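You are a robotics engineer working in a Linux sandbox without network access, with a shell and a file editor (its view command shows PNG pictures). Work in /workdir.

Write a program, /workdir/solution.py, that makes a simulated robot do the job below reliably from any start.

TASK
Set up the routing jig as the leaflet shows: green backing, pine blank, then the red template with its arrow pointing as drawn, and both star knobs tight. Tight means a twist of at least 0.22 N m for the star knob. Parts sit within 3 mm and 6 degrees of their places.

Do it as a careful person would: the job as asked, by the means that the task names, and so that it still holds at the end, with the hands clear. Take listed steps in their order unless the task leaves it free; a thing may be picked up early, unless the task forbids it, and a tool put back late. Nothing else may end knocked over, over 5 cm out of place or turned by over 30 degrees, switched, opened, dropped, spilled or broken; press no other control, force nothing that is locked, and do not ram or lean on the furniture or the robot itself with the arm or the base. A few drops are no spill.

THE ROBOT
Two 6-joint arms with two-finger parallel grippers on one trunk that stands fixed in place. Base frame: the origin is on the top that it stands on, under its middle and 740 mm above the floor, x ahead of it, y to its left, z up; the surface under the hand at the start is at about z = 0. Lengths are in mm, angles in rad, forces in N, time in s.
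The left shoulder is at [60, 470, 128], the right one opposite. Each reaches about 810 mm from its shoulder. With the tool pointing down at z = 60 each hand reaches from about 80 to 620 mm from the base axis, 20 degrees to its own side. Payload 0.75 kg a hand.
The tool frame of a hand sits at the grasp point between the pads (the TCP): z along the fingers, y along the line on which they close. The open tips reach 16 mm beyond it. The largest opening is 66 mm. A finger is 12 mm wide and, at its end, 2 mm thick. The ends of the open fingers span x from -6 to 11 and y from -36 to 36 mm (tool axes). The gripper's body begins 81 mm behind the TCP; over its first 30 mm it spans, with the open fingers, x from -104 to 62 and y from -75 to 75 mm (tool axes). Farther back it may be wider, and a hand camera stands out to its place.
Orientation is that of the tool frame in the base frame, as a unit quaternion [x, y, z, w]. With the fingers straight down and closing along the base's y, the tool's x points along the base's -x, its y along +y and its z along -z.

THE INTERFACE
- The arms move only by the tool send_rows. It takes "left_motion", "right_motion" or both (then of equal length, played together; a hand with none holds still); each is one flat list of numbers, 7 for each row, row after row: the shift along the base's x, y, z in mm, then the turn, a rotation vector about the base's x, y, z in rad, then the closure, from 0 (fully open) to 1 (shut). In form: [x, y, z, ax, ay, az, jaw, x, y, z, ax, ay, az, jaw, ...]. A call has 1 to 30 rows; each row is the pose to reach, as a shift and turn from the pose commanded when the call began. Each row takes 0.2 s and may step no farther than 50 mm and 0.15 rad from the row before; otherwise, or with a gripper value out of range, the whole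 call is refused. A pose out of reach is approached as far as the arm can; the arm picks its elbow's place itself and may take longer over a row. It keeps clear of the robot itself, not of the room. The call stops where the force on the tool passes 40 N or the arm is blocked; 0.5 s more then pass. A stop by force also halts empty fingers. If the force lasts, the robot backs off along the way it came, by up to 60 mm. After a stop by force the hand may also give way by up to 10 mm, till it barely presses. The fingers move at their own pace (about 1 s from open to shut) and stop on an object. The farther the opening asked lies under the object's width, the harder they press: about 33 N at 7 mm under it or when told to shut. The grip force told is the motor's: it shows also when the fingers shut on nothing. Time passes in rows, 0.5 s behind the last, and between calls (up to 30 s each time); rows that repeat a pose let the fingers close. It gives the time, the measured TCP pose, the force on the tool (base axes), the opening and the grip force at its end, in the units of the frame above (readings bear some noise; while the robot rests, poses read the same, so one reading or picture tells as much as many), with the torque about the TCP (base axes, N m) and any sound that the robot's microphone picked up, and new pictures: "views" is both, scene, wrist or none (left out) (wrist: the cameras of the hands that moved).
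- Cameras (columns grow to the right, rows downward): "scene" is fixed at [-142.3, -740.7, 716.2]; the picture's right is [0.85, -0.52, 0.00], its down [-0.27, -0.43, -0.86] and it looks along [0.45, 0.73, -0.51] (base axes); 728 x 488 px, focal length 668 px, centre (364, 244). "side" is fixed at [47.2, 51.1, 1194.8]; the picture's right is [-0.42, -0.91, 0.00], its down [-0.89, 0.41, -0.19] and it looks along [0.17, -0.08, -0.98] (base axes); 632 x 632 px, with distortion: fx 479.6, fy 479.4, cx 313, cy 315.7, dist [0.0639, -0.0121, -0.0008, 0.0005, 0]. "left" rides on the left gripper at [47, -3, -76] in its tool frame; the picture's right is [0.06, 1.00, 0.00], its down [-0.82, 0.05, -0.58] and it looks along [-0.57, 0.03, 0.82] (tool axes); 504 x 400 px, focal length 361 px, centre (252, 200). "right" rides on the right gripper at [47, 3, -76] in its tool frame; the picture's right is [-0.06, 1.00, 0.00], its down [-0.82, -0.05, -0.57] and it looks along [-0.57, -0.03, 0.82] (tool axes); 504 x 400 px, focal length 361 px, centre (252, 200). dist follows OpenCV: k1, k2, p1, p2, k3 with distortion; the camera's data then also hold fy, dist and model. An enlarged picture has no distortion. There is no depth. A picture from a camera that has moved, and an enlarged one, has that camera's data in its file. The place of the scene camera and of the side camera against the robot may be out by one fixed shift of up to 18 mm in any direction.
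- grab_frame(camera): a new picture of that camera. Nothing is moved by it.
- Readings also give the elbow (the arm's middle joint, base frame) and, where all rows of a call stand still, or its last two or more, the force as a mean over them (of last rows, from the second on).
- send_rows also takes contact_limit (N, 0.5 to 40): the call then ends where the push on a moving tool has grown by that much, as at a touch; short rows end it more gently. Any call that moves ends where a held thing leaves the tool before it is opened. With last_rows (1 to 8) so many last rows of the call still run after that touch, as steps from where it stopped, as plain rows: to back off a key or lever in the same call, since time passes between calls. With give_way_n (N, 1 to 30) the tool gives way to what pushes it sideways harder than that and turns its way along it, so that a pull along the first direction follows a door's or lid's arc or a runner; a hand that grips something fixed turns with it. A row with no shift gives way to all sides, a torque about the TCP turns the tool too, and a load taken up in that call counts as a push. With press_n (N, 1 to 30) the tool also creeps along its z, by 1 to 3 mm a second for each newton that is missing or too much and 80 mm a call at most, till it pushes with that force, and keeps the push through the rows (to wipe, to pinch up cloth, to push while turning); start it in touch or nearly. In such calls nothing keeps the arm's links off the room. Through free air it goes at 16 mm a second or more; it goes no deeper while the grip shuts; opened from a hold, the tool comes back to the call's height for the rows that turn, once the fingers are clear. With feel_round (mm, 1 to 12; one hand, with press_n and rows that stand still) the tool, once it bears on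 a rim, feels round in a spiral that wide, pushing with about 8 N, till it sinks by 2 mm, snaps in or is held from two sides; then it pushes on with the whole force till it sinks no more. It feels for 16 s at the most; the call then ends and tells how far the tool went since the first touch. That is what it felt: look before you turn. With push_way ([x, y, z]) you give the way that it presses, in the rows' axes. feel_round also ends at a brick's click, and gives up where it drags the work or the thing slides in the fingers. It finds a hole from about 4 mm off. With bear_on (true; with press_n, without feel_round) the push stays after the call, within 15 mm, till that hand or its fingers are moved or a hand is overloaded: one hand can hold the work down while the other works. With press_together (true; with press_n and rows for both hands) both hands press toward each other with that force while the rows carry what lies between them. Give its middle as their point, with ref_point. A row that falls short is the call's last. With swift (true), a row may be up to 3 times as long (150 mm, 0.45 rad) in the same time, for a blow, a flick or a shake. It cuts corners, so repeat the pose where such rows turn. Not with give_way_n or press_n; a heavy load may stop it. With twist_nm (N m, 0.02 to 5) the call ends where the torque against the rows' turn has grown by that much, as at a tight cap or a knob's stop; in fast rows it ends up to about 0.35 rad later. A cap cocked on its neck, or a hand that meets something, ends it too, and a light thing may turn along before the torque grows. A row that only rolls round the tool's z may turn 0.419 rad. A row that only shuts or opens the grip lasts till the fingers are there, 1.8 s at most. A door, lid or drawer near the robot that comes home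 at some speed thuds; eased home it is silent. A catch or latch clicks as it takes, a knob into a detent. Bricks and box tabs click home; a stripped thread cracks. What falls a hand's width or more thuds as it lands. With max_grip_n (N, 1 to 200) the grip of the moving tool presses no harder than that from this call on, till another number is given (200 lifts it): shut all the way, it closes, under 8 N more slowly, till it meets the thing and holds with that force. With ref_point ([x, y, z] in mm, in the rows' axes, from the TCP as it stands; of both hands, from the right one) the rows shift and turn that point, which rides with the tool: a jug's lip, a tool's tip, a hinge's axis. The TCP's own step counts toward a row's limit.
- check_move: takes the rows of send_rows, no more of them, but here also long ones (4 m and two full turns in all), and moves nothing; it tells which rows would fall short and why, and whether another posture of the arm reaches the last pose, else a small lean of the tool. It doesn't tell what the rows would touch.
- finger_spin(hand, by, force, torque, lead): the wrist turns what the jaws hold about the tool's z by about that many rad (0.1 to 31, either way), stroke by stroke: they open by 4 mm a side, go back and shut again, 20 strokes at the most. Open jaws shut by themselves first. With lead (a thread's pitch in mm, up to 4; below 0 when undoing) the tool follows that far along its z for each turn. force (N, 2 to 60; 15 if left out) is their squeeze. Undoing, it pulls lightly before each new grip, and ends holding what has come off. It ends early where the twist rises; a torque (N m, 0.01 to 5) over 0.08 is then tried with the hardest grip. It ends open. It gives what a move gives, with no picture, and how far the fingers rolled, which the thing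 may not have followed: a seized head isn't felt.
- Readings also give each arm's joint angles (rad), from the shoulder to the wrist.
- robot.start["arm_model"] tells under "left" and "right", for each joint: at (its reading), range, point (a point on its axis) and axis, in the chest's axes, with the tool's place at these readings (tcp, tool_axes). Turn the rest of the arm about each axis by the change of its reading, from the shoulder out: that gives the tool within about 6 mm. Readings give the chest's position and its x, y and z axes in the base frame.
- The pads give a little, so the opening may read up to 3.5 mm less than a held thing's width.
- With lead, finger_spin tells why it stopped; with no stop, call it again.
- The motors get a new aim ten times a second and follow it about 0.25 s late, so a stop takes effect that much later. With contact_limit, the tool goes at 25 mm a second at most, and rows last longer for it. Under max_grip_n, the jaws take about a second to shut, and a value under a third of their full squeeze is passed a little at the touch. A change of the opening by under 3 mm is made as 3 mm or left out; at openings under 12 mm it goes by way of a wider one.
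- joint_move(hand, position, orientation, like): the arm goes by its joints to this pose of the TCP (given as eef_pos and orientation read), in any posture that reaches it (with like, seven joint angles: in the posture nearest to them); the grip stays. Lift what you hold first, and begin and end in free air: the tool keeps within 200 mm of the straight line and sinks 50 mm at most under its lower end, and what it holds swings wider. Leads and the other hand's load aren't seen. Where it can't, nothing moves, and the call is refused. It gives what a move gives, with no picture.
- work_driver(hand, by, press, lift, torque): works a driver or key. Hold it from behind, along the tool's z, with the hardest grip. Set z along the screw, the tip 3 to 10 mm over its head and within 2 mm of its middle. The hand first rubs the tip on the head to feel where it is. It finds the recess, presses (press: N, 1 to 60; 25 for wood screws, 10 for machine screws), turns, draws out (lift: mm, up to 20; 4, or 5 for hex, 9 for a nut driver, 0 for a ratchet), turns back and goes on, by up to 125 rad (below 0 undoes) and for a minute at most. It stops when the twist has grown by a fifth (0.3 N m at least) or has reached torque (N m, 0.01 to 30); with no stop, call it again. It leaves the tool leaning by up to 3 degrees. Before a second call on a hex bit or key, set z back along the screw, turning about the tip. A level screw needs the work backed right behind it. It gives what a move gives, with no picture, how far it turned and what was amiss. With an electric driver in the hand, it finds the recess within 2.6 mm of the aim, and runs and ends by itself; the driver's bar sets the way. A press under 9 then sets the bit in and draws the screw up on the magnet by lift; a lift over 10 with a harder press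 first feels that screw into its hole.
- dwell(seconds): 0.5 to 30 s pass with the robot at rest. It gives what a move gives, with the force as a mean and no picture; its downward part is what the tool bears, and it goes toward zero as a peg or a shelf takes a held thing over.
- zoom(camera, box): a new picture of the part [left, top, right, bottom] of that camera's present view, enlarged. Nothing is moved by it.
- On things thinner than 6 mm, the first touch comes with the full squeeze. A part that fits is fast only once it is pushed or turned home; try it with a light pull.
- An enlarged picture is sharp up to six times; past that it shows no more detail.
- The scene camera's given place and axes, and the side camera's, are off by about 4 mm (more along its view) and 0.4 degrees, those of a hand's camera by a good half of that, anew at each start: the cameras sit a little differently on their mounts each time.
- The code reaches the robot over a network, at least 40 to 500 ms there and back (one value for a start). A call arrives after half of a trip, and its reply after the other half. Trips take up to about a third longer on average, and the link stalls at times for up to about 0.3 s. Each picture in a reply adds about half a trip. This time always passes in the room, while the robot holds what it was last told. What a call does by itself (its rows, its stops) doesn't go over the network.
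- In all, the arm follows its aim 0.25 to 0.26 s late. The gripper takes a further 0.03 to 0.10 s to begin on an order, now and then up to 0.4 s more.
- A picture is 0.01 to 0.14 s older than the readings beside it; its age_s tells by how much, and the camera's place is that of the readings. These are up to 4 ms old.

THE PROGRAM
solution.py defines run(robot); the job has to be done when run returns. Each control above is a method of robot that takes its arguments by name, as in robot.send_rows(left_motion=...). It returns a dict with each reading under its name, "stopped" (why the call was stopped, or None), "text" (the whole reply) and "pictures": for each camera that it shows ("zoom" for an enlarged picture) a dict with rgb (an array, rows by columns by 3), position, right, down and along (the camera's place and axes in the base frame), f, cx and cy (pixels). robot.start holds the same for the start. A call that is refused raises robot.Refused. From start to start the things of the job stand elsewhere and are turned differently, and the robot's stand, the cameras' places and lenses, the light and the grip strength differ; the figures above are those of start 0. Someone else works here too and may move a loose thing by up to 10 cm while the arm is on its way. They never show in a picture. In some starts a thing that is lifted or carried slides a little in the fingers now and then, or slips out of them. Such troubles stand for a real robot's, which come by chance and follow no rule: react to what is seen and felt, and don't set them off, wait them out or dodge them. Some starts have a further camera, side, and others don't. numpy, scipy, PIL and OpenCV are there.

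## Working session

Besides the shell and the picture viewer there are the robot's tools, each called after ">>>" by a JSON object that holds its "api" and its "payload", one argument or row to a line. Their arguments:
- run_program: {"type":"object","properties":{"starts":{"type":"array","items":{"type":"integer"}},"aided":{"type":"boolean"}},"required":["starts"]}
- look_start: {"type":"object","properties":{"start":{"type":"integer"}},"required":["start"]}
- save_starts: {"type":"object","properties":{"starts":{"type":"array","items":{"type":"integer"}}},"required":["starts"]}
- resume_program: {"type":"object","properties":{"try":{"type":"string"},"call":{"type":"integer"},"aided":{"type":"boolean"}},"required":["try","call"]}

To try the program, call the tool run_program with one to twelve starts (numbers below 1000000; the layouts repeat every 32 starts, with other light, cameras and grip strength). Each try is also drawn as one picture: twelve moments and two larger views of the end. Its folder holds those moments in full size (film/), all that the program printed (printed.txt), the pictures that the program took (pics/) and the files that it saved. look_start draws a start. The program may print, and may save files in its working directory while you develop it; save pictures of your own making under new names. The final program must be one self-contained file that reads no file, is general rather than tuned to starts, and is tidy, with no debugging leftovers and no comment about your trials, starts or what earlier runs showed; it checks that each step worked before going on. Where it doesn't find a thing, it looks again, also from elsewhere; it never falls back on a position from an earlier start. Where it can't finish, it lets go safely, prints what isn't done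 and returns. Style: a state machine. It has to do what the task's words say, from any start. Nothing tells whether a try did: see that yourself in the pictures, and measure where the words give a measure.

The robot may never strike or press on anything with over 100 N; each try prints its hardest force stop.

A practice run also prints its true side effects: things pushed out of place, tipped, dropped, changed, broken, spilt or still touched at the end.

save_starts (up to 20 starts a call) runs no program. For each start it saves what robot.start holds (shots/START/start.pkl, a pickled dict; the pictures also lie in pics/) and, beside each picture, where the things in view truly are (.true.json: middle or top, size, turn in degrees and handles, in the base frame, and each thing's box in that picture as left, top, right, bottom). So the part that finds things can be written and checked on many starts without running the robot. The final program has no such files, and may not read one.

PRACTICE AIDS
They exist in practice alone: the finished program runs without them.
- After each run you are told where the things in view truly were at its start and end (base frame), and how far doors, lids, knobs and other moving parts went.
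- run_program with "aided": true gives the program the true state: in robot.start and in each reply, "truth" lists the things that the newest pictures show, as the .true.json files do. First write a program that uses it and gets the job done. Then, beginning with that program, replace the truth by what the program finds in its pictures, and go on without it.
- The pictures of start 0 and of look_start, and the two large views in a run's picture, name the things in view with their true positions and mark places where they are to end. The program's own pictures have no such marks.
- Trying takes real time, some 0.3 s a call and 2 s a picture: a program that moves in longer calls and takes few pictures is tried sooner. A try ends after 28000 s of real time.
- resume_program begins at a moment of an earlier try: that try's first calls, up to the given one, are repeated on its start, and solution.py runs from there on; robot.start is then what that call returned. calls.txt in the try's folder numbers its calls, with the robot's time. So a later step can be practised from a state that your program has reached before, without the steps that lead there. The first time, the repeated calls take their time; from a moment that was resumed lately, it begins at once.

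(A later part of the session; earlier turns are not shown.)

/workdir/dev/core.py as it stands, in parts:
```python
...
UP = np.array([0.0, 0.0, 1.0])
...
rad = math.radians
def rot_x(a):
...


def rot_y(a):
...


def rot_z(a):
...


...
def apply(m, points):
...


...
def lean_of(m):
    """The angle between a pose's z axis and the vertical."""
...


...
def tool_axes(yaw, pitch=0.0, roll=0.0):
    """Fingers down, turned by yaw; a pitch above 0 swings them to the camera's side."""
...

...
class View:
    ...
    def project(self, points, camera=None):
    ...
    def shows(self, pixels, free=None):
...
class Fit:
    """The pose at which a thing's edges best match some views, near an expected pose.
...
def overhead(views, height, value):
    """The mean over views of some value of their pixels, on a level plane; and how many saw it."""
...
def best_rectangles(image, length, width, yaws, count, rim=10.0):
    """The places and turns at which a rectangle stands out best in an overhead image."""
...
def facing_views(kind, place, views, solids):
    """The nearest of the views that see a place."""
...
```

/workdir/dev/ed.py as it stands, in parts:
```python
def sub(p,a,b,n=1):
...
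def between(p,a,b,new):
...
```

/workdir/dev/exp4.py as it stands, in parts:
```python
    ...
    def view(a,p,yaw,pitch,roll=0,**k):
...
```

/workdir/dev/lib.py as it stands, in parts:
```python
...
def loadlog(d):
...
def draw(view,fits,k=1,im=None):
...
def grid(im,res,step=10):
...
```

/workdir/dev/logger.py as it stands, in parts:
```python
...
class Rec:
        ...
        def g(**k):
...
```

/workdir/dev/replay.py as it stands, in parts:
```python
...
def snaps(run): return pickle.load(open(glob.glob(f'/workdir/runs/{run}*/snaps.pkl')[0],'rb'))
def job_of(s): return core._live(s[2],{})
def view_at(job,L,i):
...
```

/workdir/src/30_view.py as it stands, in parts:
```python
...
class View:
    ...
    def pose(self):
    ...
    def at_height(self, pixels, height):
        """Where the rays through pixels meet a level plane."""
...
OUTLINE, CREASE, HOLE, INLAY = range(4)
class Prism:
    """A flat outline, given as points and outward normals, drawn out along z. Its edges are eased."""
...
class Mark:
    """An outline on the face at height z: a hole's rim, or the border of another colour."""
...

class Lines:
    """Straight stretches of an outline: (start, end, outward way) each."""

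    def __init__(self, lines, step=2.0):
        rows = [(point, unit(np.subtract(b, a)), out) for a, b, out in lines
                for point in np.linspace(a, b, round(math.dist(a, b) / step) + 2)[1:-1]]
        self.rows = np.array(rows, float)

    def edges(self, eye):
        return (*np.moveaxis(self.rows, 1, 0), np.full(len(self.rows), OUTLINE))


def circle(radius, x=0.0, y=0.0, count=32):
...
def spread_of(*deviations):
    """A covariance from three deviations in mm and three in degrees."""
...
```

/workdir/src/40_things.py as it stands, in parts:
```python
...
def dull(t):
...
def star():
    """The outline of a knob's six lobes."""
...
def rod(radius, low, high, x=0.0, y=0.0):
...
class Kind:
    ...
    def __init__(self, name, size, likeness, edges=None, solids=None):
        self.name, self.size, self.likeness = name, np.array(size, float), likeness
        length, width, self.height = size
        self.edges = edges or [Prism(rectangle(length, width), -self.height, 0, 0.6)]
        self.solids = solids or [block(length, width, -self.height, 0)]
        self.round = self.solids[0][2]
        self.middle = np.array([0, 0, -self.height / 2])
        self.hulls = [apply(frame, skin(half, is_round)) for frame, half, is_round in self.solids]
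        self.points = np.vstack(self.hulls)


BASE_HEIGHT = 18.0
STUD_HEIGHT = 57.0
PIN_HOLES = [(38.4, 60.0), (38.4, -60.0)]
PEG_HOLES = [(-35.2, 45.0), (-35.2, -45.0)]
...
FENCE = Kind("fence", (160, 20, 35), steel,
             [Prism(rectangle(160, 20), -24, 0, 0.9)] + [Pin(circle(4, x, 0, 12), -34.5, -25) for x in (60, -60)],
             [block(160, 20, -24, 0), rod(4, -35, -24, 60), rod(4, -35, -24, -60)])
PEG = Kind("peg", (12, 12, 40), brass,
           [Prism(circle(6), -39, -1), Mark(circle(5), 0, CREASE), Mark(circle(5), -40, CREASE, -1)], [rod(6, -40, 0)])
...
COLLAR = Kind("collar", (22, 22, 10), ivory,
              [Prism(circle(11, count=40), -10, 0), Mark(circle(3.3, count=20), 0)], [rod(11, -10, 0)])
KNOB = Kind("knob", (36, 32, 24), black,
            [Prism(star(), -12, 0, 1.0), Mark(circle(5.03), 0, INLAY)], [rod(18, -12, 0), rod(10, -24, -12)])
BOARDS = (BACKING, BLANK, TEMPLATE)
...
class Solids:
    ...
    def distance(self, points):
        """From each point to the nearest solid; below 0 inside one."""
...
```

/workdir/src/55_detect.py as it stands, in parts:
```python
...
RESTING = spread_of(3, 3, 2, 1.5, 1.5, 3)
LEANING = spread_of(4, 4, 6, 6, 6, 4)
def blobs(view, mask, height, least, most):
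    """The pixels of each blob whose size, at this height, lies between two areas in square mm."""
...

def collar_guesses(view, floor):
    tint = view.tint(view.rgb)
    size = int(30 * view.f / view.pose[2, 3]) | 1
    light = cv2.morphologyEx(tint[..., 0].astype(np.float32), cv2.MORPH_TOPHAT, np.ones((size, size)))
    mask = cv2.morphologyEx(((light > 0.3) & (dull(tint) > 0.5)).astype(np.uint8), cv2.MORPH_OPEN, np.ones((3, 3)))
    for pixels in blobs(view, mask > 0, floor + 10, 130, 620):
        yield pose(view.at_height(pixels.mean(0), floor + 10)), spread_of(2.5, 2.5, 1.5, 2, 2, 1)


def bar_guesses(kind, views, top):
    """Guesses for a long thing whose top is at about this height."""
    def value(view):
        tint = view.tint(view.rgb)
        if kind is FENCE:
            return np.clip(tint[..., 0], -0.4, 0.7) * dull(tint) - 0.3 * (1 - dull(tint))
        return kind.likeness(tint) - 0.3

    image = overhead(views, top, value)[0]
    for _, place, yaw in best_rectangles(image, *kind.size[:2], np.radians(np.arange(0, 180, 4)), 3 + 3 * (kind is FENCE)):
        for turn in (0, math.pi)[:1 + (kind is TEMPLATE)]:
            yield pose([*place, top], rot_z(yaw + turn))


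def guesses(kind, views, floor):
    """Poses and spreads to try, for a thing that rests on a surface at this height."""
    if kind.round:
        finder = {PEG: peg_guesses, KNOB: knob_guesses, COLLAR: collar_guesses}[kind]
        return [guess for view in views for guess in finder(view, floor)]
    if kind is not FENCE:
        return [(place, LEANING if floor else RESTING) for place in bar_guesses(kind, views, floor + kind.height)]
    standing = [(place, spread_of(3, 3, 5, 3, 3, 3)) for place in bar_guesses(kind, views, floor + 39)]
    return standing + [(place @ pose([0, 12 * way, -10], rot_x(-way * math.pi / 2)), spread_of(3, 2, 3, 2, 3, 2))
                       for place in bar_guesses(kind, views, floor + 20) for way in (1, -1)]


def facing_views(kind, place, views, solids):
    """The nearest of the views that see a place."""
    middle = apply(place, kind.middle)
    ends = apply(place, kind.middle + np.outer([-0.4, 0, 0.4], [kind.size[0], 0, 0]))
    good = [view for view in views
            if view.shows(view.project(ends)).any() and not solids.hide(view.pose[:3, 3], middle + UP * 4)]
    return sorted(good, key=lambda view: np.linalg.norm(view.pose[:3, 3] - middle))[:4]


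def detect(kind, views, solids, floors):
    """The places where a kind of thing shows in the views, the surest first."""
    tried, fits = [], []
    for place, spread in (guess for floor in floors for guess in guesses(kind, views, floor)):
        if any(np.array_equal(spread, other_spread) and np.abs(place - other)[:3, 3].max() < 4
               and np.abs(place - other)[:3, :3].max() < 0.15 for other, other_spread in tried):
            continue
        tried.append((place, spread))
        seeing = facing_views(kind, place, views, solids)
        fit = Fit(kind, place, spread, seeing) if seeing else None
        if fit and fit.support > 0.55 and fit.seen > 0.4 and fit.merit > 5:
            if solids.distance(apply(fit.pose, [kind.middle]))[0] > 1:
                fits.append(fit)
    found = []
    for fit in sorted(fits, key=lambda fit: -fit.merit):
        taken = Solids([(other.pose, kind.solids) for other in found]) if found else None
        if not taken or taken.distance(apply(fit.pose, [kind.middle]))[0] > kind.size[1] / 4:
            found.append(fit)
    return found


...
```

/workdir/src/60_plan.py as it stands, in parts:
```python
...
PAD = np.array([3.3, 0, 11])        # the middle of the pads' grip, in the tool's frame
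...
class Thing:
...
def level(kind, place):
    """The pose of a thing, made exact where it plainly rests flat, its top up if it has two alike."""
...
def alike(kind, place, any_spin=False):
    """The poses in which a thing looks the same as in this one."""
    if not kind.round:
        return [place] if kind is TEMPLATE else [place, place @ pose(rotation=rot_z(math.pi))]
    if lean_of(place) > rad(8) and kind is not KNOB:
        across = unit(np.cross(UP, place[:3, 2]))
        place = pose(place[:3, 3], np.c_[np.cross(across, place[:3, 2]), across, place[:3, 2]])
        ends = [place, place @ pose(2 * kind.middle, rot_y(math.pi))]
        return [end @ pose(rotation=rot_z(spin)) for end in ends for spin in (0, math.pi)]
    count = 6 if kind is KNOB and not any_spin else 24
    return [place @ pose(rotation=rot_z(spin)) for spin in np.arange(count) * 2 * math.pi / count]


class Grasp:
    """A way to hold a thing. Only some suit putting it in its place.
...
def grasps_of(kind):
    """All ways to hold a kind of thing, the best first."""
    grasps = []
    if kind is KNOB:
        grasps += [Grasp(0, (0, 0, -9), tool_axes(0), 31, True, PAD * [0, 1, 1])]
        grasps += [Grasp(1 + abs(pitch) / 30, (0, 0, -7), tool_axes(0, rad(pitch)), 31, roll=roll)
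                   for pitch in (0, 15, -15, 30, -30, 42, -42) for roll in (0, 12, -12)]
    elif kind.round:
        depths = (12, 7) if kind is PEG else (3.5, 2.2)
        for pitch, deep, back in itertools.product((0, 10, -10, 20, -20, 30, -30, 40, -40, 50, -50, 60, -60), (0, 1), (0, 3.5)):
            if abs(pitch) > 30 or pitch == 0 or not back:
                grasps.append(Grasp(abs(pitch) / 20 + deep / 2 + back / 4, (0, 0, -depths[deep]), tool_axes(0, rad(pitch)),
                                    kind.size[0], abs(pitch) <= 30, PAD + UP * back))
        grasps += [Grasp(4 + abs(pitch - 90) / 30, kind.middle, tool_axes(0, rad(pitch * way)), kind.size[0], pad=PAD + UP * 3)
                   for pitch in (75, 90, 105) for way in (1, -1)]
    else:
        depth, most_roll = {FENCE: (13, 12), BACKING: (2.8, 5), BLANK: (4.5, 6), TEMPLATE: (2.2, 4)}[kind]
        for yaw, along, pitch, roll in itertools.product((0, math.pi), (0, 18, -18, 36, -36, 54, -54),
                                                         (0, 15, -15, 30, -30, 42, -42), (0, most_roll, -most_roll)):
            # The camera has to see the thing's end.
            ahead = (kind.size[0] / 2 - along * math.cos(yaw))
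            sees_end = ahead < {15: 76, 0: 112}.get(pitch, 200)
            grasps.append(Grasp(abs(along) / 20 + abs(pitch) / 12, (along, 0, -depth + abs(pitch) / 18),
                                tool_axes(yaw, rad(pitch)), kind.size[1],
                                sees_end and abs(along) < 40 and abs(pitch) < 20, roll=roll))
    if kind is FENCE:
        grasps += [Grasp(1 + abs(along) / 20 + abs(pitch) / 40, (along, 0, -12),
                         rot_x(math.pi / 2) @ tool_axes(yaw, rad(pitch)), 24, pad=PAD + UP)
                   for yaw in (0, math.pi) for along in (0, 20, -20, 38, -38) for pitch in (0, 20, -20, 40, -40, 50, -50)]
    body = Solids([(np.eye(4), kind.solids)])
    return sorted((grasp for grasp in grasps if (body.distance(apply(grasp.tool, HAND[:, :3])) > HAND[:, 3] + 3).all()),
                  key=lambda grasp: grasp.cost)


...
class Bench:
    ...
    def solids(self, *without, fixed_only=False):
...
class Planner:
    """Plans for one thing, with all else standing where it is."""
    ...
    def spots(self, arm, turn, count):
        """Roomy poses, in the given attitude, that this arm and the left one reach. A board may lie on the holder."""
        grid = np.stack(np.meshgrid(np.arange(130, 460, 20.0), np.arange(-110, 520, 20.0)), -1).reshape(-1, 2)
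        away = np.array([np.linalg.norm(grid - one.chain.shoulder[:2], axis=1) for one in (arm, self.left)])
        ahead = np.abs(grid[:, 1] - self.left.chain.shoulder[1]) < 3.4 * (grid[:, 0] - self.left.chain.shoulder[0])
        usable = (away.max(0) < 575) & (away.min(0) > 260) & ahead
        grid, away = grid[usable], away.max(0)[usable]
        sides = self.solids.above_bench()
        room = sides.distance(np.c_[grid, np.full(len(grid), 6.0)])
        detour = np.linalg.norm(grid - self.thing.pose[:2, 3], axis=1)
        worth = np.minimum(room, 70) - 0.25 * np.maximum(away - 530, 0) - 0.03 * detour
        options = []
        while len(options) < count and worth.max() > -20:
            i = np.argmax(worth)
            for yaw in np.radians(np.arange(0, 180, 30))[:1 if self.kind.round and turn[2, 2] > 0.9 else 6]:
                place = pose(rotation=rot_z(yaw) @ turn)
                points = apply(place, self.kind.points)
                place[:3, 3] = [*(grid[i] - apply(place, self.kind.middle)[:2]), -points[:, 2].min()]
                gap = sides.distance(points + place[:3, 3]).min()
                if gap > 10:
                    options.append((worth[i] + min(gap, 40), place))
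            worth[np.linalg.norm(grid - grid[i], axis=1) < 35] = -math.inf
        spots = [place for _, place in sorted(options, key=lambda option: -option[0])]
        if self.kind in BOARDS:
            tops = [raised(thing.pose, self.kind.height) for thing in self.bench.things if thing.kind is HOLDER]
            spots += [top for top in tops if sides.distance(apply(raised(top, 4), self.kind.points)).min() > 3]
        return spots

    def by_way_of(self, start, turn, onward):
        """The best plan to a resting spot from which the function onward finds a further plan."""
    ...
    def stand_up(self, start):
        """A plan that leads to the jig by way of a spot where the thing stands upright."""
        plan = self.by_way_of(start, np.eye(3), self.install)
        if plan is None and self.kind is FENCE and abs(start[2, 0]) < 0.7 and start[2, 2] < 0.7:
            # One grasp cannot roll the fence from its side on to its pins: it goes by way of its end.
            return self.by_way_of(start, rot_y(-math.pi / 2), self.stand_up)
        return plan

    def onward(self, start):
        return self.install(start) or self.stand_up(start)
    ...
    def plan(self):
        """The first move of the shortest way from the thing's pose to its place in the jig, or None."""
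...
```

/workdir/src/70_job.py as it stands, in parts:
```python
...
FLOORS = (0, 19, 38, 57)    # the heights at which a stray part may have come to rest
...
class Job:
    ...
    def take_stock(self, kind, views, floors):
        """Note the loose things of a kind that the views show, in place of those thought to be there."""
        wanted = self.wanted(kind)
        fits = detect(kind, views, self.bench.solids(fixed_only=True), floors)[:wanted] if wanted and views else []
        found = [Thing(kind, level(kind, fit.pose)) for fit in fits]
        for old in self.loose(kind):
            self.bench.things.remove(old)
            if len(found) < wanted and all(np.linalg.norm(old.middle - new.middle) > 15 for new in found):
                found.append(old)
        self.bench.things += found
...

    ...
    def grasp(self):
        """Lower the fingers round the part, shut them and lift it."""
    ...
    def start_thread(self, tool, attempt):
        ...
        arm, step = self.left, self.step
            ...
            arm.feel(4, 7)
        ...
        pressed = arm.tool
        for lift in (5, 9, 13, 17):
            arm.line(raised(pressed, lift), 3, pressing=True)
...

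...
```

```bash
cd /workdir/dev; sed -i 's/for lift in (5, 9, 13, 17):/for lift in (2, 5, 8, 11, 14):/' ../src/70_job.py; cat show.py crop.py | head -60; grep -n "STATE\|call\|stock" ../runs/022_start62/out.txt | tail -40 | paste - - | cut -c1-200
```

```text
from lib import *; import core,sys
from core import *
KINDS={k.name:k for k in (BASE,FENCE,PEG,BACKING,BLANK,TEMPLATE,COLLAR,KNOB,HOLDER,LEAFLET)}
class A: pass
def camview(p):
    a=A(); a.chain=A(); a.chain.forward=lambda q:np.eye(4); a.offset=0; a.mount=np.eye(4); a.grey=np.zeros(3)
    v=View(a,p,0); v.raw=p['rgb']; a.grey=v.bench_tint(); return v
def shots(run):
    L=loadlog(run); K=pickle.load(open(glob.glob(f'/workdir/runs/{run}*/kept.pkl')[0],'rb')); out=[]
    for i,l in enumerate(L['log']):
        for h,p in l['r']['pictures'].items():
            out.append((i,l['tag'],p,[(KINDS[n],T) for j,n,T in K if j==i]))
    return out
if __name__=='__main__':
    S=shots(sys.argv[1])
    if len(sys.argv)==2:
        print([(i,t,[k.name for k,_ in f]) for i,t,p,f in S if t!='view']); sys.exit()
    want=[int(a) for a in sys.argv[2].split(',')]; k=float(sys.argv[3]) if len(sys.argv)>3 else 1.5
    ims=[]
    for i,t,p,f in S:
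        if i in want:
            v=camview(p); im=cv2.resize(p['rgb'][...,::-1].copy(),None,fx=k,fy=k,interpolation=cv2.INTER_CUBIC)
            im=draw(v,f,k,im); cv2.putText(im,f'{i} {t}',(5,18),0,.6,(0,255,255),2); ims.append(im)
    n=int(sys.argv[4]) if len(sys.argv)>4 else 2
    while len(ims)%n and len(ims)>n: ims.append(ims[0]*0)
    cv2.imwrite('/workdir/tmp/show.png',np.vstack([np.hstack(ims[i:i+n]) for i in range(0,len(ims),n)]))
from show import *
# crop.py RUN i,j,k half scale cols : crops round the kept fit
S=shots(sys.argv[1]); want=[int(a) for a in sys.argv[2].split(',')]; h=int(sys.argv[3]); k=float(sys.argv[4]); n=int(sys.argv[5]); ims=[]
for i,t,p,f in S:
    if i in want:
        v=camview(p); g=np.clip(p['rgb'][...,::-1].astype(float)*min(2.5,110/np.median(p['rgb'])),0,255).astype(np.uint8)
        if f:
            im=cv2.resize(g,None,fx=k,fy=k,interpolation=cv2.INTER_CUBIC); im=draw(v,f,k,im)
            u=v.project(apply(f[0][1],f[0][0].middle)); x,y=int(np.clip(u[0],h,503-h)),int(np.clip(u[1],h,399-h))
            im=im[int((y-h)*k):int((y-h)*k)+int(2*h*k),int((x-h)*k):int((x-h)*k)+int(2*h*k)].copy()
        else: im=cv2.resize(g[:,52:452],(int(2*h*k),)*2)
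        cv2.putText(im,f'{i} {t}',(5,18),0,.6,(0,255,255),2); ims.append(im)
while len(ims)%n: ims.append(ims[0]*0)
cv2.imwrite('/workdir/tmp/show.png',np.vstack([np.hstack(ims[i:i+n]) for i in range(0,len(ims),n)]))
366:stock peg [] []	367:stock collar [] []
368:stock knob [] []	369:STATE CHOOSE right knob t 665.4
370:   call 378	371:STATE SEARCH right knob t 665.4
372:   call 378	373:stock template [] []
374:stock backing [] []	375:stock blank [] []
376:stock fence [] []	377:stock peg [] []
378:stock collar [] []	379:stock knob [] []
380:STATE CHOOSE right knob t 732.8	381:   call 404
382:STATE SEARCH right knob t 732.8	383:   call 404
384:stock template [] []	385:stock backing [] []
386:stock blank [] []	387:stock fence [] []
388:stock peg [] []	389:stock collar [] []
390:stock knob [] []	391:STATE CHOOSE right knob t 830.0
392:   call 436	393:STATE SEARCH right knob t 830.0
394:   call 436	395:stock template [] []
396:stock backing [] []	397:stock blank [] []
398:stock fence [] []	399:stock peg [] []
400:stock collar [] []	401:stock knob [] []
402:STATE CHOOSE right knob t 899.6	403:   call 462
404:STATE FINISH right knob t 899.6	405:   call 462
```

```bash
cd /workdir/dev; python3 show.py 022_start62 296,299 1.5 2; ls ../runs/022_start36/film ../runs/022_start43/film
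```

```text
../runs/022_start36/film:
00_0s.png
01_27s.png
02_78s.png
03_121s.png
04_163s.png
05_213s.png
06_315s.png
07_397s.png
08_496s.png
09_613s.png
10_856s.png
11_993s.png

../runs/022_start43/film:
00_0s.png
01_45s.png
02_77s.png
03_134s.png
04_195s.png
05_287s.png
06_366s.png
07_504s.png
08_705s.png
09_934s.png
10_1038s.png
11_1159s.png
```

View /workdir/tmp/show.png

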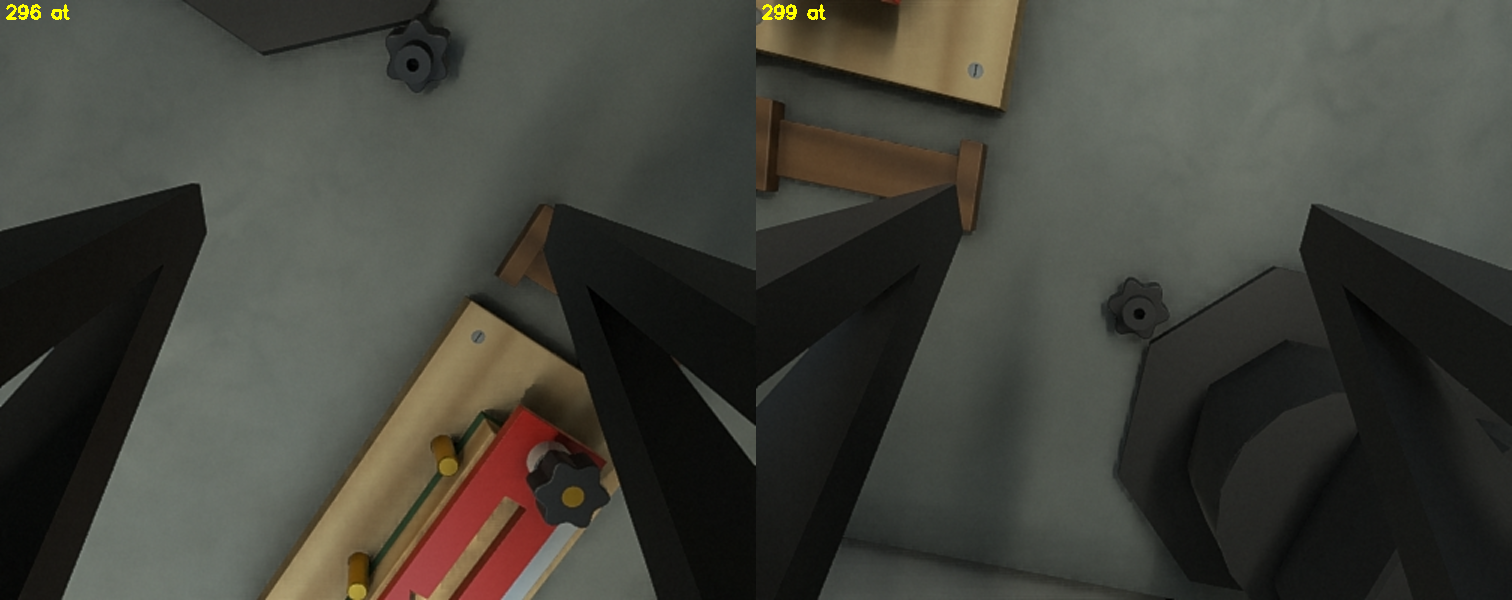

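```bash
cd /workdir; cat src/50_find.py; cat dev/lib.py; grep -n "star knob" -r runs/022_start36/*.txt runs/022_start43/*.txt | cut -c1-200 | head -5; ls runs/022_start36
```

```text
# ----------------------------------------------------------------------------
# Finding the base, and calibrating the arms on it.
# ----------------------------------------------------------------------------

CELL = 2.0
BENCH = np.stack(np.meshgrid(np.arange(-60, 660, CELL), np.arange(-300, 720, CELL)), -1)


def overhead(views, height, value):
    """The mean over views of some value of their pixels, on a level plane; and how many saw it."""
    points = np.dstack([BENCH, np.full(BENCH.shape[:2], height)])
    total, count = np.zeros((2,) + BENCH.shape[:2], np.float32)
    for view in views:
        pixels = view.project(points)
        seen = view.shows(pixels) & (np.linalg.norm(points - view.pose[:3, 3], axis=2) < 750)
        total += seen * sample(value(view).astype(np.float32), pixels)
        count += seen
    return total / np.maximum(count, 1), count


def stencil(length, width, yaw, rim):
    """A filter that takes the mean inside a turned rectangle, less the mean in a rim round it."""
    half = int(math.hypot(length + 2 * rim, width + 2 * rim) / 2 / CELL) + 1
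    x, y = np.meshgrid(*[np.arange(-half, half + 1) * CELL] * 2)
    c, s = math.cos(yaw), math.sin(yaw)
    outside = np.maximum(np.abs(c * x + s * y) - length / 2, np.abs(c * y - s * x) - width / 2)
    inner, outer = outside < 0, (outside > 0) & (outside < rim)
    return (inner / inner.sum() - outer / outer.sum()).astype(np.float32)


def best_rectangles(image, length, width, yaws, count, rim=10.0):
    """The places and turns at which a rectangle stands out best in an overhead image."""
    scores = np.array([cv2.filter2D(image, -1, stencil(length, width, yaw, rim)) for yaw in yaws])
    best, turn = scores.max(0), scores.argmax(0)
    rows, columns = np.nonzero(best == cv2.dilate(best, np.ones((15, 15))))
    order = np.argsort(-best[rows, columns])[:count]
    return [(best[r, c], BENCH[r, c], yaws[turn[r, c]]) for r, c in zip(rows[order], columns[order])]


def carried(m):
    """Turns a small shift and turn in a child frame m into the same in its parent."""
    r, (x, y, z) = m[:3, :3], m[:3, 3]
    cross = np.array([[0, -z, y], [z, 0, -x], [-y, x, 0]])
    return np.block([[r, cross @ r], [np.zeros((3, 3)), r]])


def learn_camera(arm, shots):
    """From pictures with the fingers open, learn the camera's colour cast and its place on the hand."""
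    arm.grey = np.median([View(arm, picture, q, FULL_OPENING).bench_tint() for picture, q in shots], axis=0)
    blend = View(arm, {**shots[0][0], "rgb": np.mean([picture["rgb"] for picture, _ in shots], axis=0)}, arm.q)
    fit = Fit(FINGERS, blend.tool, spread_of(2.2, 2.2, 2.2, 0.25, 0.25, 0.25), [blend], tries=60)
    if fit.support > 0.6:
        arm.mount = arm.first_mount = inverse(fit.pose) @ blend.pose
    return [View(arm, picture, q, FULL_OPENING) for picture, q in shots]


class Calibration:
    """The joints' offsets, the cameras' mounts and the base's place, from sightings of the base."""

    DOUBT = np.r_[np.tile([0.04] * 6 + [0.6] * 3 + [0.004] * 3, 2), 25, 25, 0.005]
    JITTER = spread_of(0.15, 0.15, 0.15, 0.05, 0.05, 0.05)

    def __init__(self, arms, place):
        self.arms, self.first_place = arms, place
        self.values, self.spread = np.zeros(27), np.diag(self.DOUBT ** 2)
        self.sightings = {}
        self.adopt(self.values)

    def adopt(self, values):
        for arm, own in zip(self.arms, (values[:12], values[12:24])):
            arm.offset, arm.mount = own[:6].copy(), arm.first_mount @ nudge(own[6:])
        self.base = pose([*(self.first_place + values[24:26]), BASE_HEIGHT], rot_z(values[26]))

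    def jitter(self, view):
        """How much one view's own reading errors blur the base's pose."""
        carry = carried(inverse(self.base) @ view.tool)
        return carry @ self.JITTER @ carry.T

    def slopes(self, views):
        """How the base, as each view should see it, moves with each value."""
        back = [inverse(self.base) @ view.pose for view in views]
        slopes = np.zeros((len(views), 6, 27))
        for i, step in enumerate(np.diag(self.DOUBT) * 0.01):
            self.adopt(self.values + step)
            for k, view in enumerate(views):
                if i > 23 or view.arm is self.arms[i // 12]:
                    slopes[k, :, i] = six_of(back[k] @ inverse(view.pose) @ self.base) / step[i]
        self.adopt(self.values)
        return slopes

    def sight(self, view, hulls=()):
        """Fit the base in a view, and keep the result if it is a good one."""
        slope = self.slopes([view])[0]
        spread = 2 * slope @ self.spread @ slope.T + 9 * self.jitter(view)
        fit = Fit(BASE, self.base, spread, [view], hulls, tries=60, widest=45)
        self.sightings.pop(view, None)
        if fit.seen > 0.15 and fit.support > 0.6:
            blurred = np.linalg.solve(np.eye(6) + fit.information @ self.jitter(view), fit.information)
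            self.sightings[view] = (inverse(fit.pose) @ view.pose, (blurred + blurred.T) / 2)
        return fit

    def misfit(self, view):
        seen, information = self.sightings[view]
        miss = six_of(seen @ inverse(view.pose) @ self.base)
        return miss, miss @ information @ miss

    def solve(self, rounds=4):
        views = list(self.sightings)
        for turn in range(rounds):
            normal, pull = np.diag(self.DOUBT ** -2.0), -self.values / self.DOUBT ** 2
            for view, slope in zip(views, self.slopes(views)):
                miss, size = self.misfit(view)
                trust = 1.0 if turn == 0 and rounds > 1 else 1 / (1 + size / 30)
                weighted = trust * slope.T @ self.sightings[view][1]
                normal += weighted @ slope
                pull -= weighted @ miss
            self.spread = np.linalg.inv(normal)
            self.values = self.values + self.spread @ pull
            self.adopt(self.values)

    def learn(self, views):
        """Take in views, those that show most of the base first."""
        def share(view):
            return view.shows(view.project(apply(self.base, BASE.edges[0].hull))).mean()

        for view in sorted(views, key=share, reverse=True):
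            self.sight(view)
            self.solve()
        for view in views:
            self.sight(view)
        self.solve()


def rough_base(views):
    wood, _ = overhead(views, BASE_HEIGHT, lambda view: pale_wood(view.tint(view.rgb)))
    return best_rectangles(wood * (BENCH[..., 1] > -50), 140, 250, [0.0], 1, rim=25)[0][:2]
import pickle, json, numpy as np, cv2, glob, os
from tools_montage import montage
def load(s): return pickle.load(open(f'/workdir/shots/{s}/start.pkl','rb'))
def truth(s):
    things={}
    for f in glob.glob(f'/workdir/shots/{s}/pics/*.true.json'):
        for t in json.load(open(f))['things']:
            things[(t['name'],tuple(t['centre']))]=t
    return list(things.values())
def proj(p,X):
    R=np.array([p['right'],p['down'],p['along']]); c=(np.asarray(X,float)-p['position'])@R.T
    x=c[...,0]/c[...,2]; y=c[...,1]/c[...,2]
    if 'dist' in p:
        k1,k2,p1,p2,k3=p['dist']; r2=x*x+y*y; d=1+k1*r2+k2*r2*r2+k3*r2**3
        x,y=x*d+2*p1*x*y+p2*(r2+2*x*x), y*d+p1*(r2+2*y*y)+2*p2*x*y
    return np.stack([p['cx']+p['f']*x,p['cy']+p.get('fy',p['f'])*y],-1)
def ortho(p,x0,x1,y0,y1,z,res):
    xs=np.arange(x1,x0,-res); ys=np.arange(y1,y0,-res)
    X=np.stack(np.broadcast_arrays(xs[:,None],ys[None,:],np.float64(z)),-1)
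    uv=proj(p,X).astype(np.float32)
    return cv2.remap(p['rgb'],uv[...,0],uv[...,1],cv2.INTER_CUBIC)
def loadpic(png):
    p=json.load(open(png[:-4]+'.json'))
    for k in('position','right','down','along','dist'):
        if k in p: p[k]=np.array(p[k],float)
    p['rgb']=cv2.imread(png)[...,::-1].copy(); return p
def loadlog(d):
    L=pickle.load(open(glob.glob(f'/workdir/runs/{d}*/log.pkl')[0],'rb'))
    for r in [L['start']]+[l['r'] for l in L['log']]:
        for p in r['pictures'].values(): p['rgb']=cv2.imdecode(p['rgb'],1)
    return L
class Fake: pass
def calibrated(d):
    import core
    L=loadlog(d); r=Fake(); r.start=L['start']; arms={h:core.Arm(r,h) for h in('left','right')}; S=[]
    for l in L['log']:
        if 'left_eef_pos' in l['r']:
            for a in arms.values(): a.read(l['r'])
        for h,p in l['r']['pictures'].items():
            if h=='zoom': h=l['args']['camera']
            if h in arms and not (l['tag']=='view' and l['r'].get('stopped')): S.append((arms[h],p,arms[h].q,arms[h].width,l))
    for a in arms.values():
        sh=[(p,q) for b,p,q,w,l in S if b is a and l['tag']=='view']
        if sh: core.learn_camera(a,sh)
    V=[]
    for a,p,q,w,l in S:
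        v=core.View(a,p,q,w); v.raw=p['rgb']; v.tag=l['tag']; v.reply=l['r']; v.w=w; V.append(v)
    Lf=[v for v in V if v.arm.side=='left' and v.tag=='view']
    sc,p=core.rough_base(Lf); C=core.Calibration([arms['left'],arms['right']],p); C.learn(Lf); C.learn(Lf+[v for v in V if v.tag=="low"][:4]); C.learn([v for v in V if v.arm.side=='right' and v.tag=='view'])
    return C,arms,V
def draw(view,fits,k=1,im=None):
    import core
    if im is None:
        im=view.raw[...,::-1].copy(); im[view.free==0]=im[view.free==0]//2+np.uint8([60,0,0])
        im=cv2.resize(im,None,fx=k,fy=k,interpolation=cv2.INTER_CUBIC)
    for kind,T in fits:
        e=core.Edges(kind,T,view,view.free,np.eye(6)*1e-9,3)
        if not e.count: continue
        m=(e.values*np.exp(-.5*(e.offsets/.6)**2)).sum(1)
        for u,ok in zip(e.pixels,m>.12): cv2.circle(im,(int((u[0]+.5)*k),int((u[1]+.5)*k)),0 if k<2 else 1,(0,255,0) if ok else (255,0,255),-1)
    return im
np.set_printoptions(precision=2,suppress=True,linewidth=170)
def alltruth(s):
    T=[t for t in truth(s%32)]
    return T
def rectify(v,T,L,W,res):
    import core
    x,y=np.meshgrid(np.arange(-L/2,L/2,res)+res/2,np.arange(W/2,-W/2,-res)-res/2)
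    return core.sample(v.raw[...,::-1].copy(),v.project(core.apply(T,np.dstack([x,y,0*x]))))
def grid(im,res,step=10):
    h,w=im.shape[:2]; im=im.copy()
    for k in np.arange(-200,201,step):
        x=int(w/2+k/res); y=int(h/2-k/res)
        if 0<=x<w: im[:6+6*(k%50==0),x]=(0,255,255); im[-6:,x]=(0,255,255)
        if 0<=y<h: im[y,:6+6*(k%50==0)]=(0,255,255); im[y,-6:]=(0,255,255)
    return im
calls.txt
film
film.png
kept.pkl
log.pkl
out.txt
pics
printed.txt
snaps.pkl
solution.py
```

```bash
cd /workdir/dev; cat > /tmp/e3.py <<'E'
from ed import *
sub('30_view.py','''class Lines:''','''class Hub(Prism):
    """A rod under a wider head, which hides it more or less from an eye above."""

    def edges(self, eye):
        parts = super().edges(eye)
        depth = self.high - parts[0][:, 2:]
        crossing = parts[0] + (eye - parts[0]) * depth / np.maximum(eye[2] - parts[0][:, 2:], 1e-3)
        seen = (depth[:, 0] > 1) & (np.linalg.norm(crossing[:, :2], axis=1) > 19.5)
        return tuple(part[seen] for part in parts)


class Lines:''')
sub('40_things.py','''            [Prism(star(), -12, 0, 1.0), Mark(circle(5.03), 0, INLAY)], [rod(18, -12, 0), rod(10, -24, -12)])''',
'''            [Prism(star(), -12, 0, 1.0), Mark(circle(5.03), 0, INLAY), Hub(circle(10, count=24), -24, -12, 0.5),
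             Mark(circle(3.2, count=16), -24, HOLE, -1)], [rod(18, -12, 0), rod(10, -24, -12)])''')
sub('40_things.py','''Mark(circle(3.3, count=20), 0)], [rod(11, -10, 0)])''','''Mark(circle(3.3, count=20), 0), Mark(circle(3.3, count=20), -10, way=-1)],
              [rod(11, -10, 0)])''')
sub('40_things.py','''        self.points = np.vstack(self.hulls)
''','''        self.points = np.vstack(self.hulls)

    def resting(self, turn, place, floor=0.0):
        """The pose, in some attitude, with the middle over a place and the lowest point on a floor."""
        return pose([*(place - (turn @ self.middle)[:2]), floor - (self.points @ turn[2]).min()], turn)
''')
sub('60_plan.py','''            for yaw in np.radians(np.arange(0, 180, 30))[:1 if self.kind.round and turn[2, 2] > 0.9 else 6]:
                place = pose(rotation=rot_z(yaw) @ turn)
                points = apply(place, self.kind.points)
                place[:3, 3] = [*(grid[i] - apply(place, self.kind.middle)[:2]), -points[:, 2].min()]
                gap = sides.distance(points + place[:3, 3]).min()
''','''            for yaw in yaws:
                place = self.kind.resting(rot_z(yaw) @ turn, grid[i])
                gap = sides.distance(apply(place, self.kind.points)).min()
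''')
sub('60_plan.py','''        options = []
        while len(options) < count''','''        options = []
        yaws = [0] if self.kind.round and abs(turn[2, 2]) > 0.9 else np.radians(np.arange(0, 180, 30))
        if self.kind is KNOB:
            yaws = np.multiply(yaws, 2)
        while len(options) < count''')
sub('60_plan.py','''    count = 6 if kind is KNOB and not any_spin else 24''','''    count = 24 if kind is not KNOB or (any_spin and lean_of(place) < rad(8)) else 6''')
sub('60_plan.py','''                   for pitch in (0, 15, -15, 30, -30, 42, -42) for roll in (0, 12, -12)]
''','''                   for pitch in (0, 15, -15, 30, -30, 42, -42) for roll in (0, 12, -12)]
        # A fallen knob is taken by two lobes' tips or, if it lies on its face, by the hub.
        for pitch, way in itertools.product((32, 45, 58, 90, 122, 135, 148, 165, 180), (1, -1)):
            axes, cost = tool_axes(math.pi / 2, rad(pitch * way)), 3 + abs(abs(pitch - 90) - 45) / 30
            grasps.append(Grasp(cost, (0, 0, -6), axes, 36) if pitch <= 90 else Grasp(cost, (0, 0, -20.5), axes, 20))
''')
sub('60_plan.py','''        grasps += [Grasp(1 + abs(along) / 20 + abs(pitch) / 40, (along, 0, -12),
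                         rot_x(math.pi / 2) @ tool_axes(yaw, rad(pitch)), 24, pad=PAD + UP)
                   for yaw in (0, math.pi) for along in (0, 20, -20, 38, -38) for pitch in (0, 20, -20, 40, -40, 50, -50)]''',
'''        grasps += [Grasp(1 + abs(along) / 20 + abs(pitch) / 40, (along, 0, -12),
                         rot_x(rad(rolled)) @ tool_axes(yaw, rad(pitch)), width, pad=PAD + UP)
                   for rolled, width in ((90, 24), (180, 20)) for yaw in (0, math.pi)
                   for along in (0, 20, -20, 38, -38) for pitch in (0, 20, -20, 40, -40, 50, -50)]''')
sub('60_plan.py','''            return self.by_way_of(start, rot_y(-math.pi / 2), self.stand_up)
        return plan''','''            return self.by_way_of(start, rot_y(-math.pi / 2), self.stand_up)
        if plan is None and self.kind is KNOB and start[2, 2] < -0.5:
            return self.by_way_of(start, rot_x(math.pi / 2), self.stand_up)
        return plan''')
between('55_detect.py','def collar_guesses','def bar_guesses','''def collar_guesses(view, floor):
    tint = view.tint(view.rgb)
    size = int(30 * view.f / view.pose[2, 3]) | 1
    light = cv2.morphologyEx(tint[..., 0].astype(np.float32), cv2.MORPH_TOPHAT, np.ones((size, size)))
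    mask = cv2.morphologyEx(((light > 0.3) & (dull(tint) > 0.5)).astype(np.uint8), cv2.MORPH_OPEN, np.ones((3, 3)))
    for pixels in blobs(view, mask > 0, floor + 10, 130, 620):
        yield pose(view.at_height(pixels.mean(0), floor + 10)), spread_of(2.5, 2.5, 1.5, 2, 2, 1)


def fallen_guesses(kind, views, solids, floor):
    """Guesses for a knob or a collar that has come to rest on its face or on its rim."""
    def value(view):
        tint = view.tint(view.rgb)
        return np.clip(tint[..., 0] * (-1 if kind is KNOB else 1), -0.3, 0.7) * dull(tint)

    side = 0.7 * kind.size[0]
    places = [place for _, place, _ in best_rectangles(overhead(views, floor + 12, value)[0], side, side, [0.0], 16)
              if abs(solids.distance(np.array([[*place, floor + 8]]))[0] - 8) < 6]
    attitudes = ((180, 60, 20), (90, 360, 30), (64, 360, 30)) if kind is KNOB else ((90, 180, 30),)
    for place, (lean, span, step) in itertools.product(places[:3], attitudes):
        for heading in range(0, span, step):
            spread = spread_of(3, 3, 3, 2, 2, 10) if lean == 180 else spread_of(3, 3, 3, 4, 12, 5)
            yield kind.resting(rot_z(rad(heading)) @ rot_x(rad(lean)), place, floor), spread


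''')
between('55_detect.py','def guesses(','def facing_views','''def guesses(kind, views, solids, floor, fallen):
    """Poses and spreads to try, for a thing that rests on a surface at this height."""
    if kind.round:
        finder = {PEG: peg_guesses, KNOB: knob_guesses, COLLAR: collar_guesses}[kind]
        usual = [guess for view in views for guess in finder(view, floor)]
        return usual + list(fallen_guesses(kind, views, solids, floor) if fallen and kind is not PEG else [])
    if kind is not FENCE:
        return [(place, LEANING if floor else RESTING) for place in bar_guesses(kind, views, floor + kind.height)]
    standing = [(place, spread_of(3, 3, 5, 3, 3, 3)) for place in bar_guesses(kind, views, floor + 39)]
    return standing + [(place @ turn, spread_of(3, 2, 3, 2, 3, 2)) for place in bar_guesses(kind, views, floor + 20)
                       for turn in [pose([0, 12 * way, -10], rot_x(-way * math.pi / 2)) for way in (1, -1)]
                       + [pose([0, 0, -20], rot_x(math.pi))] * fallen]


''')
sub('55_detect.py','def detect(kind, views, solids, floors):','def detect(kind, views, solids, floors, fallen=False):')
sub('55_detect.py','guesses(kind, views, floor)):','guesses(kind, views, solids, floor, fallen)):')
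sub('70_job.py','fits = detect(kind, views, self.bench.solids(fixed_only=True), floors)[:wanted]','fits = detect(kind, views, self.bench.solids(fixed_only=True), floors, floors is FLOORS)[:wanted]')
E
PYTHONPATH=. python3 /tmp/e3.py; cd ..; python3 dev/build.py dev/logger.py dev/devrun.py; cd dev; cat > an53.py <<'E'
from replay import *; import time,sys
run=sys.argv[1]; L=loadlog(run); S=snaps(run)
SS=[i for i,s in enumerate(S) if s[1]=='SEARCH']; print([(S[i][0],S[i][2]['step']['name']) for i in SS])
for k in map(int,sys.argv[2].split(',')):
    s=S[SS[k]]; job=job_of(s); base=S[0][0]; a,b=s[0]-base,S[SS[k]+1][0]-base
    idx=[i for i in range(a,b) if L['log'][i]['name']=='grab_frame']; 
    kind=job.missing.kind if job.missing else job.step.kind
    for ii in (idx[:2],idx[2:]):
        V=[view_at(job,L,i) for i in ii]
        if not V: continue
        t=time.time(); F=detect(kind,V,job.bench.solids(fixed_only=True),FLOORS,True); print(ii,'%.1fs'%(time.time()-t))
        for f in F: print('  ',apply(f.pose,kind.middle),'lean %.0f s%.2f n%.2f m%.0f'%(lean_of(f.pose)*57.3,f.support,f.seen,f.merit))
        if F and len(sys.argv)>3:
            th=Thing(kind,level(kind,F[0].pose)); job.bench.things.append(th); t=time.time()
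            p=Planner(job.bench,th,job.step).plan(); print('%.1fs'%(time.time()-t),p and (p.cost,p.arm.side,p.grasp.width,p.target)); job.bench.things.remove(th)
E
python3 an53.py 022_start62 0,1 p; for r in 022_start36 022_start43; do grep -c SEARCH ../runs/$r/out.txt; done
```

```text
[(295, 'right knob'), (326, 'right knob'), (352, 'right knob'), (378, 'right knob'), (404, 'right knob'), (436, 'right knob')]
[296, 299] 2.8s
[302, 304, 307, 309, 311, 313, 315, 317, 320, 322, 325] 12.1s
[328, 330] 3.4s
[333, 335, 337, 339, 341, 343, 346, 348, 351] 7.2s
0
3
```

```bash
cd /workdir/dev; cat > an54.py <<'E'
from replay import *; import time,sys
run='022_start62'; L=loadlog(run); S=snaps(run)
s=[s for s in S if s[1]=='SEARCH'][0]; job=job_of(s)
V=[view_at(job,L,i) for i in (296,299)]
for v,i in zip(V,(296,299)): v.raw=L['log'][i]['r']['pictures']['left']['rgb']
so=job.bench.solids(fixed_only=True)
G=list(fallen_guesses(KNOB,V,so,0)); print(sorted({tuple(np.round(apply(g[0],KNOB.middle)[:2])) for g in G}))
R=[]
for p,sp in G:
    f=Fit(KNOB,p,sp,V); R.append((f.merit,f.support,f.seen,lean_of(f.pose)*57.3,apply(f.pose,KNOB.middle),f.pose))
R.sort(key=lambda r:-r[0])
for r in R[:8]: print(r[:5])
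ims=[]
for v in V:
    im=draw(v,[(KNOB,R[0][5])],5); u=v.project(R[0][4])*5; x,y=int(max(u[0]-250,0)),int(max(u[1]-250,0)); ims.append(cv2.convertScaleAbs(im[y:y+500,x:x+500],alpha=2))
cv2.imwrite('/workdir/tmp/show.png',np.hstack(ims))
E
python3 an54.py
```

```text
[(np.float64(178.0), np.float64(406.0)), (np.float64(298.0), np.float64(580.0)), (np.float64(378.0), np.float64(332.0))]
(8.456404112614107, 0.4651998383811641, 2.0, 179.20588230011717, array([173.13, 407.12,  11.79]))
(7.578146833495049, 0.4948689938957544, 2.0, 179.14006297630803, array([173.29, 407.25,  11.43]))
(-3.74257185683774, 0.39659506319262783, 2.0, 179.59957043359418, array([174.39, 406.23,  16.56]))
(-4.972941271227063, 0.24137048971919445, 0.7346938775510204, 62.94372788607015, array([380.76, 332.37,  15.98]))
(-5.874196347371209, 0.25069792409713804, 0.9090909090909091, 91.51407143550414, array([368.55, 336.31,  18.62]))
(-6.326971677533665, 0.31981332376846483, 0.7612903225806451, 86.95012065093995, array([373.71, 335.72,  20.12]))
(-6.997707762243464, 0.08762337668029618, 0.6048387096774194, 90.07805435262145, array([381.68, 328.66,  18.74]))
(-7.592088384143242, 0.3234607615136106, 2.0, 88.83023224049832, array([175.05, 409.25,  19.01]))
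```

View /workdir/tmp/show.png

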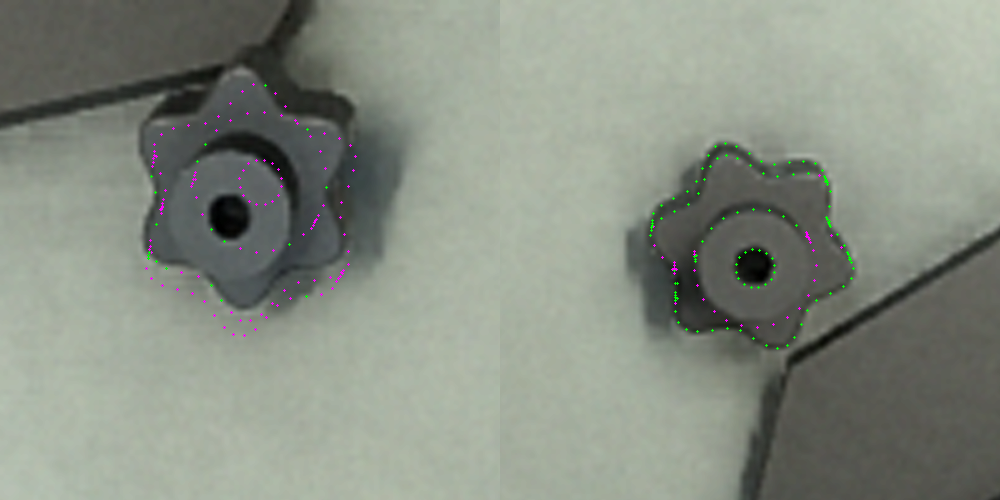

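```bash
cd /workdir/dev; cat > an54.py <<'E'
from replay import *; import time,sys
run='022_start62'; L=loadlog(run); S=snaps(run)
s=[s for s in S if s[1]=='SEARCH'][0]; job=job_of(s)
for I in ([299],[302, 304, 307, 309, 311, 313, 315, 317, 320, 322, 325],[328, 330,333, 335, 337, 339, 341, 343, 346, 348, 351]):
  V=[view_at(job,L,i) for i in I]
  print([i for i,v in zip(I,V) if v.shows(v.project(np.array([[173,409,12.]])))[0]])
  so=job.bench.solids(fixed_only=True)
  G=list(fallen_guesses(KNOB,V,so,0)); print(sorted({tuple(np.round(apply(g[0],KNOB.middle)[:2]).tolist()) for g in G}))
  R=[]
  for p,sp in G:
    f=Fit(KNOB,p,sp,facing_views(KNOB,p,V,so)); R.append((f.merit,f.support,f.seen,lean_of(f.pose)*57.3,apply(f.pose,KNOB.middle),f.pose))
  R.sort(key=lambda r:-r[0])
  for r in R[:3]: print(r[:5])
E
python3 an54.py
```

```text
[299]
[(178.0, 406.0), (298.0, 580.0), (378.0, 332.0)]
(17.10211582181982, 0.8042173346673959, 1.0, 178.89093472139658, array([173.07, 406.94,  11.65]))
(16.33766921500611, 0.8155768559799794, 1.0, 178.8201488162126, array([173.04, 406.97,  11.45]))
(10.837686681212979, 0.6910202587562437, 1.0, 178.01174867654066, array([173.69, 406.21,  14.38]))
[309, 311, 315]
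[(-30.0, 342.0), (370.0, 334.0), (516.0, 408.0)]
(-12.098873625279445, 0.3253974547769713, 2.460845460845461, 77.62691607350543, array([517.37, 408.59,  14.76]))
(-14.190081327350024, 0.2593301253125824, 2.6076531716821822, 87.26078501663187, array([516.22, 402.96,  13.52]))
(-15.883711375273318, 0.2876399130787777, 2.3392873799085905, 71.02720078661507, array([519.4 , 402.51,  12.19]))
[335, 337]
[(-40.0, 526.0), (178.0, 412.0), (372.0, 334.0)]
(-0.5385389562359294, 0.40773486987390123, 2.3, 177.8248842332919, array([179.22, 411.59,  10.87]))
(-2.5476941931296686, 0.4248563259504352, 2.2866666666666666, 95.40966605534905, array([181.33, 413.45,  10.45]))
(-4.4411733227665895, 0.3852315207297359, 2.1, 58.32747705620562, array([175.37, 407.13,  16.34]))
```

```bash
cd /workdir/dev; cat > an55.py <<'E'
from replay import *; import time,sys
run='022_start62'; L=loadlog(run); S=snaps(run)
s=[s for s in S if s[1]=='SEARCH'][0]; job=job_of(s)
v=view_at(job,L,299); f=Fit(KNOB,KNOB.resting(rot_x(math.pi)@rot_z(.3),np.array([173,407.])),spread_of(3,3,3,2,2,20),[v],tries=100); print(f.support)
ims=[]
for i in (309,311,315,335,337,330):
    v=view_at(job,L,i); v.raw=L['log'][i]['r']['pictures'][v.arm.side]['rgb']
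    g=Fit(KNOB,f.pose,spread_of(3,3,3,2,2,10),[v],tries=60); print(i,v.arm.side,np.linalg.norm(v.pose[:3,3]-f.pose[:3,3]),g.support,g.seen,g.merit,apply(g.pose,KNOB.middle))
    ims.append(cv2.convertScaleAbs(draw(v,[(KNOB,f.pose)],1),alpha=1.6))
cv2.imwrite('/workdir/tmp/show.png',np.vstack([np.hstack(ims[:3]),np.hstack(ims[3:])]))
E
python3 an55.py
```

```text
0.7966061607911501
309 left 333.51166369505535 0.8017334202396013 1.0 22.305319793086543 [173.67 404.93   8.81]
311 left 369.13066848745297 0.854134229951967 1.0 21.876888794121506 [172.87 404.46   9.16]
315 left 377.62133874805596 0.7751223206592882 1.0 19.009558651632723 [171.29 406.84  10.2 ]
335 left 342.56296744751137 0.7837837837837838 1.0 16.100267296002922 [173.08 406.11  13.86]
337 left 370.3279526920268 0.8459823245523821 1.0 21.578751466617447 [173.28 404.56   9.43]
330 right 505.47350585003323 0.0 0.0 -1000000000.0 [173.04 407.    11.29]
```

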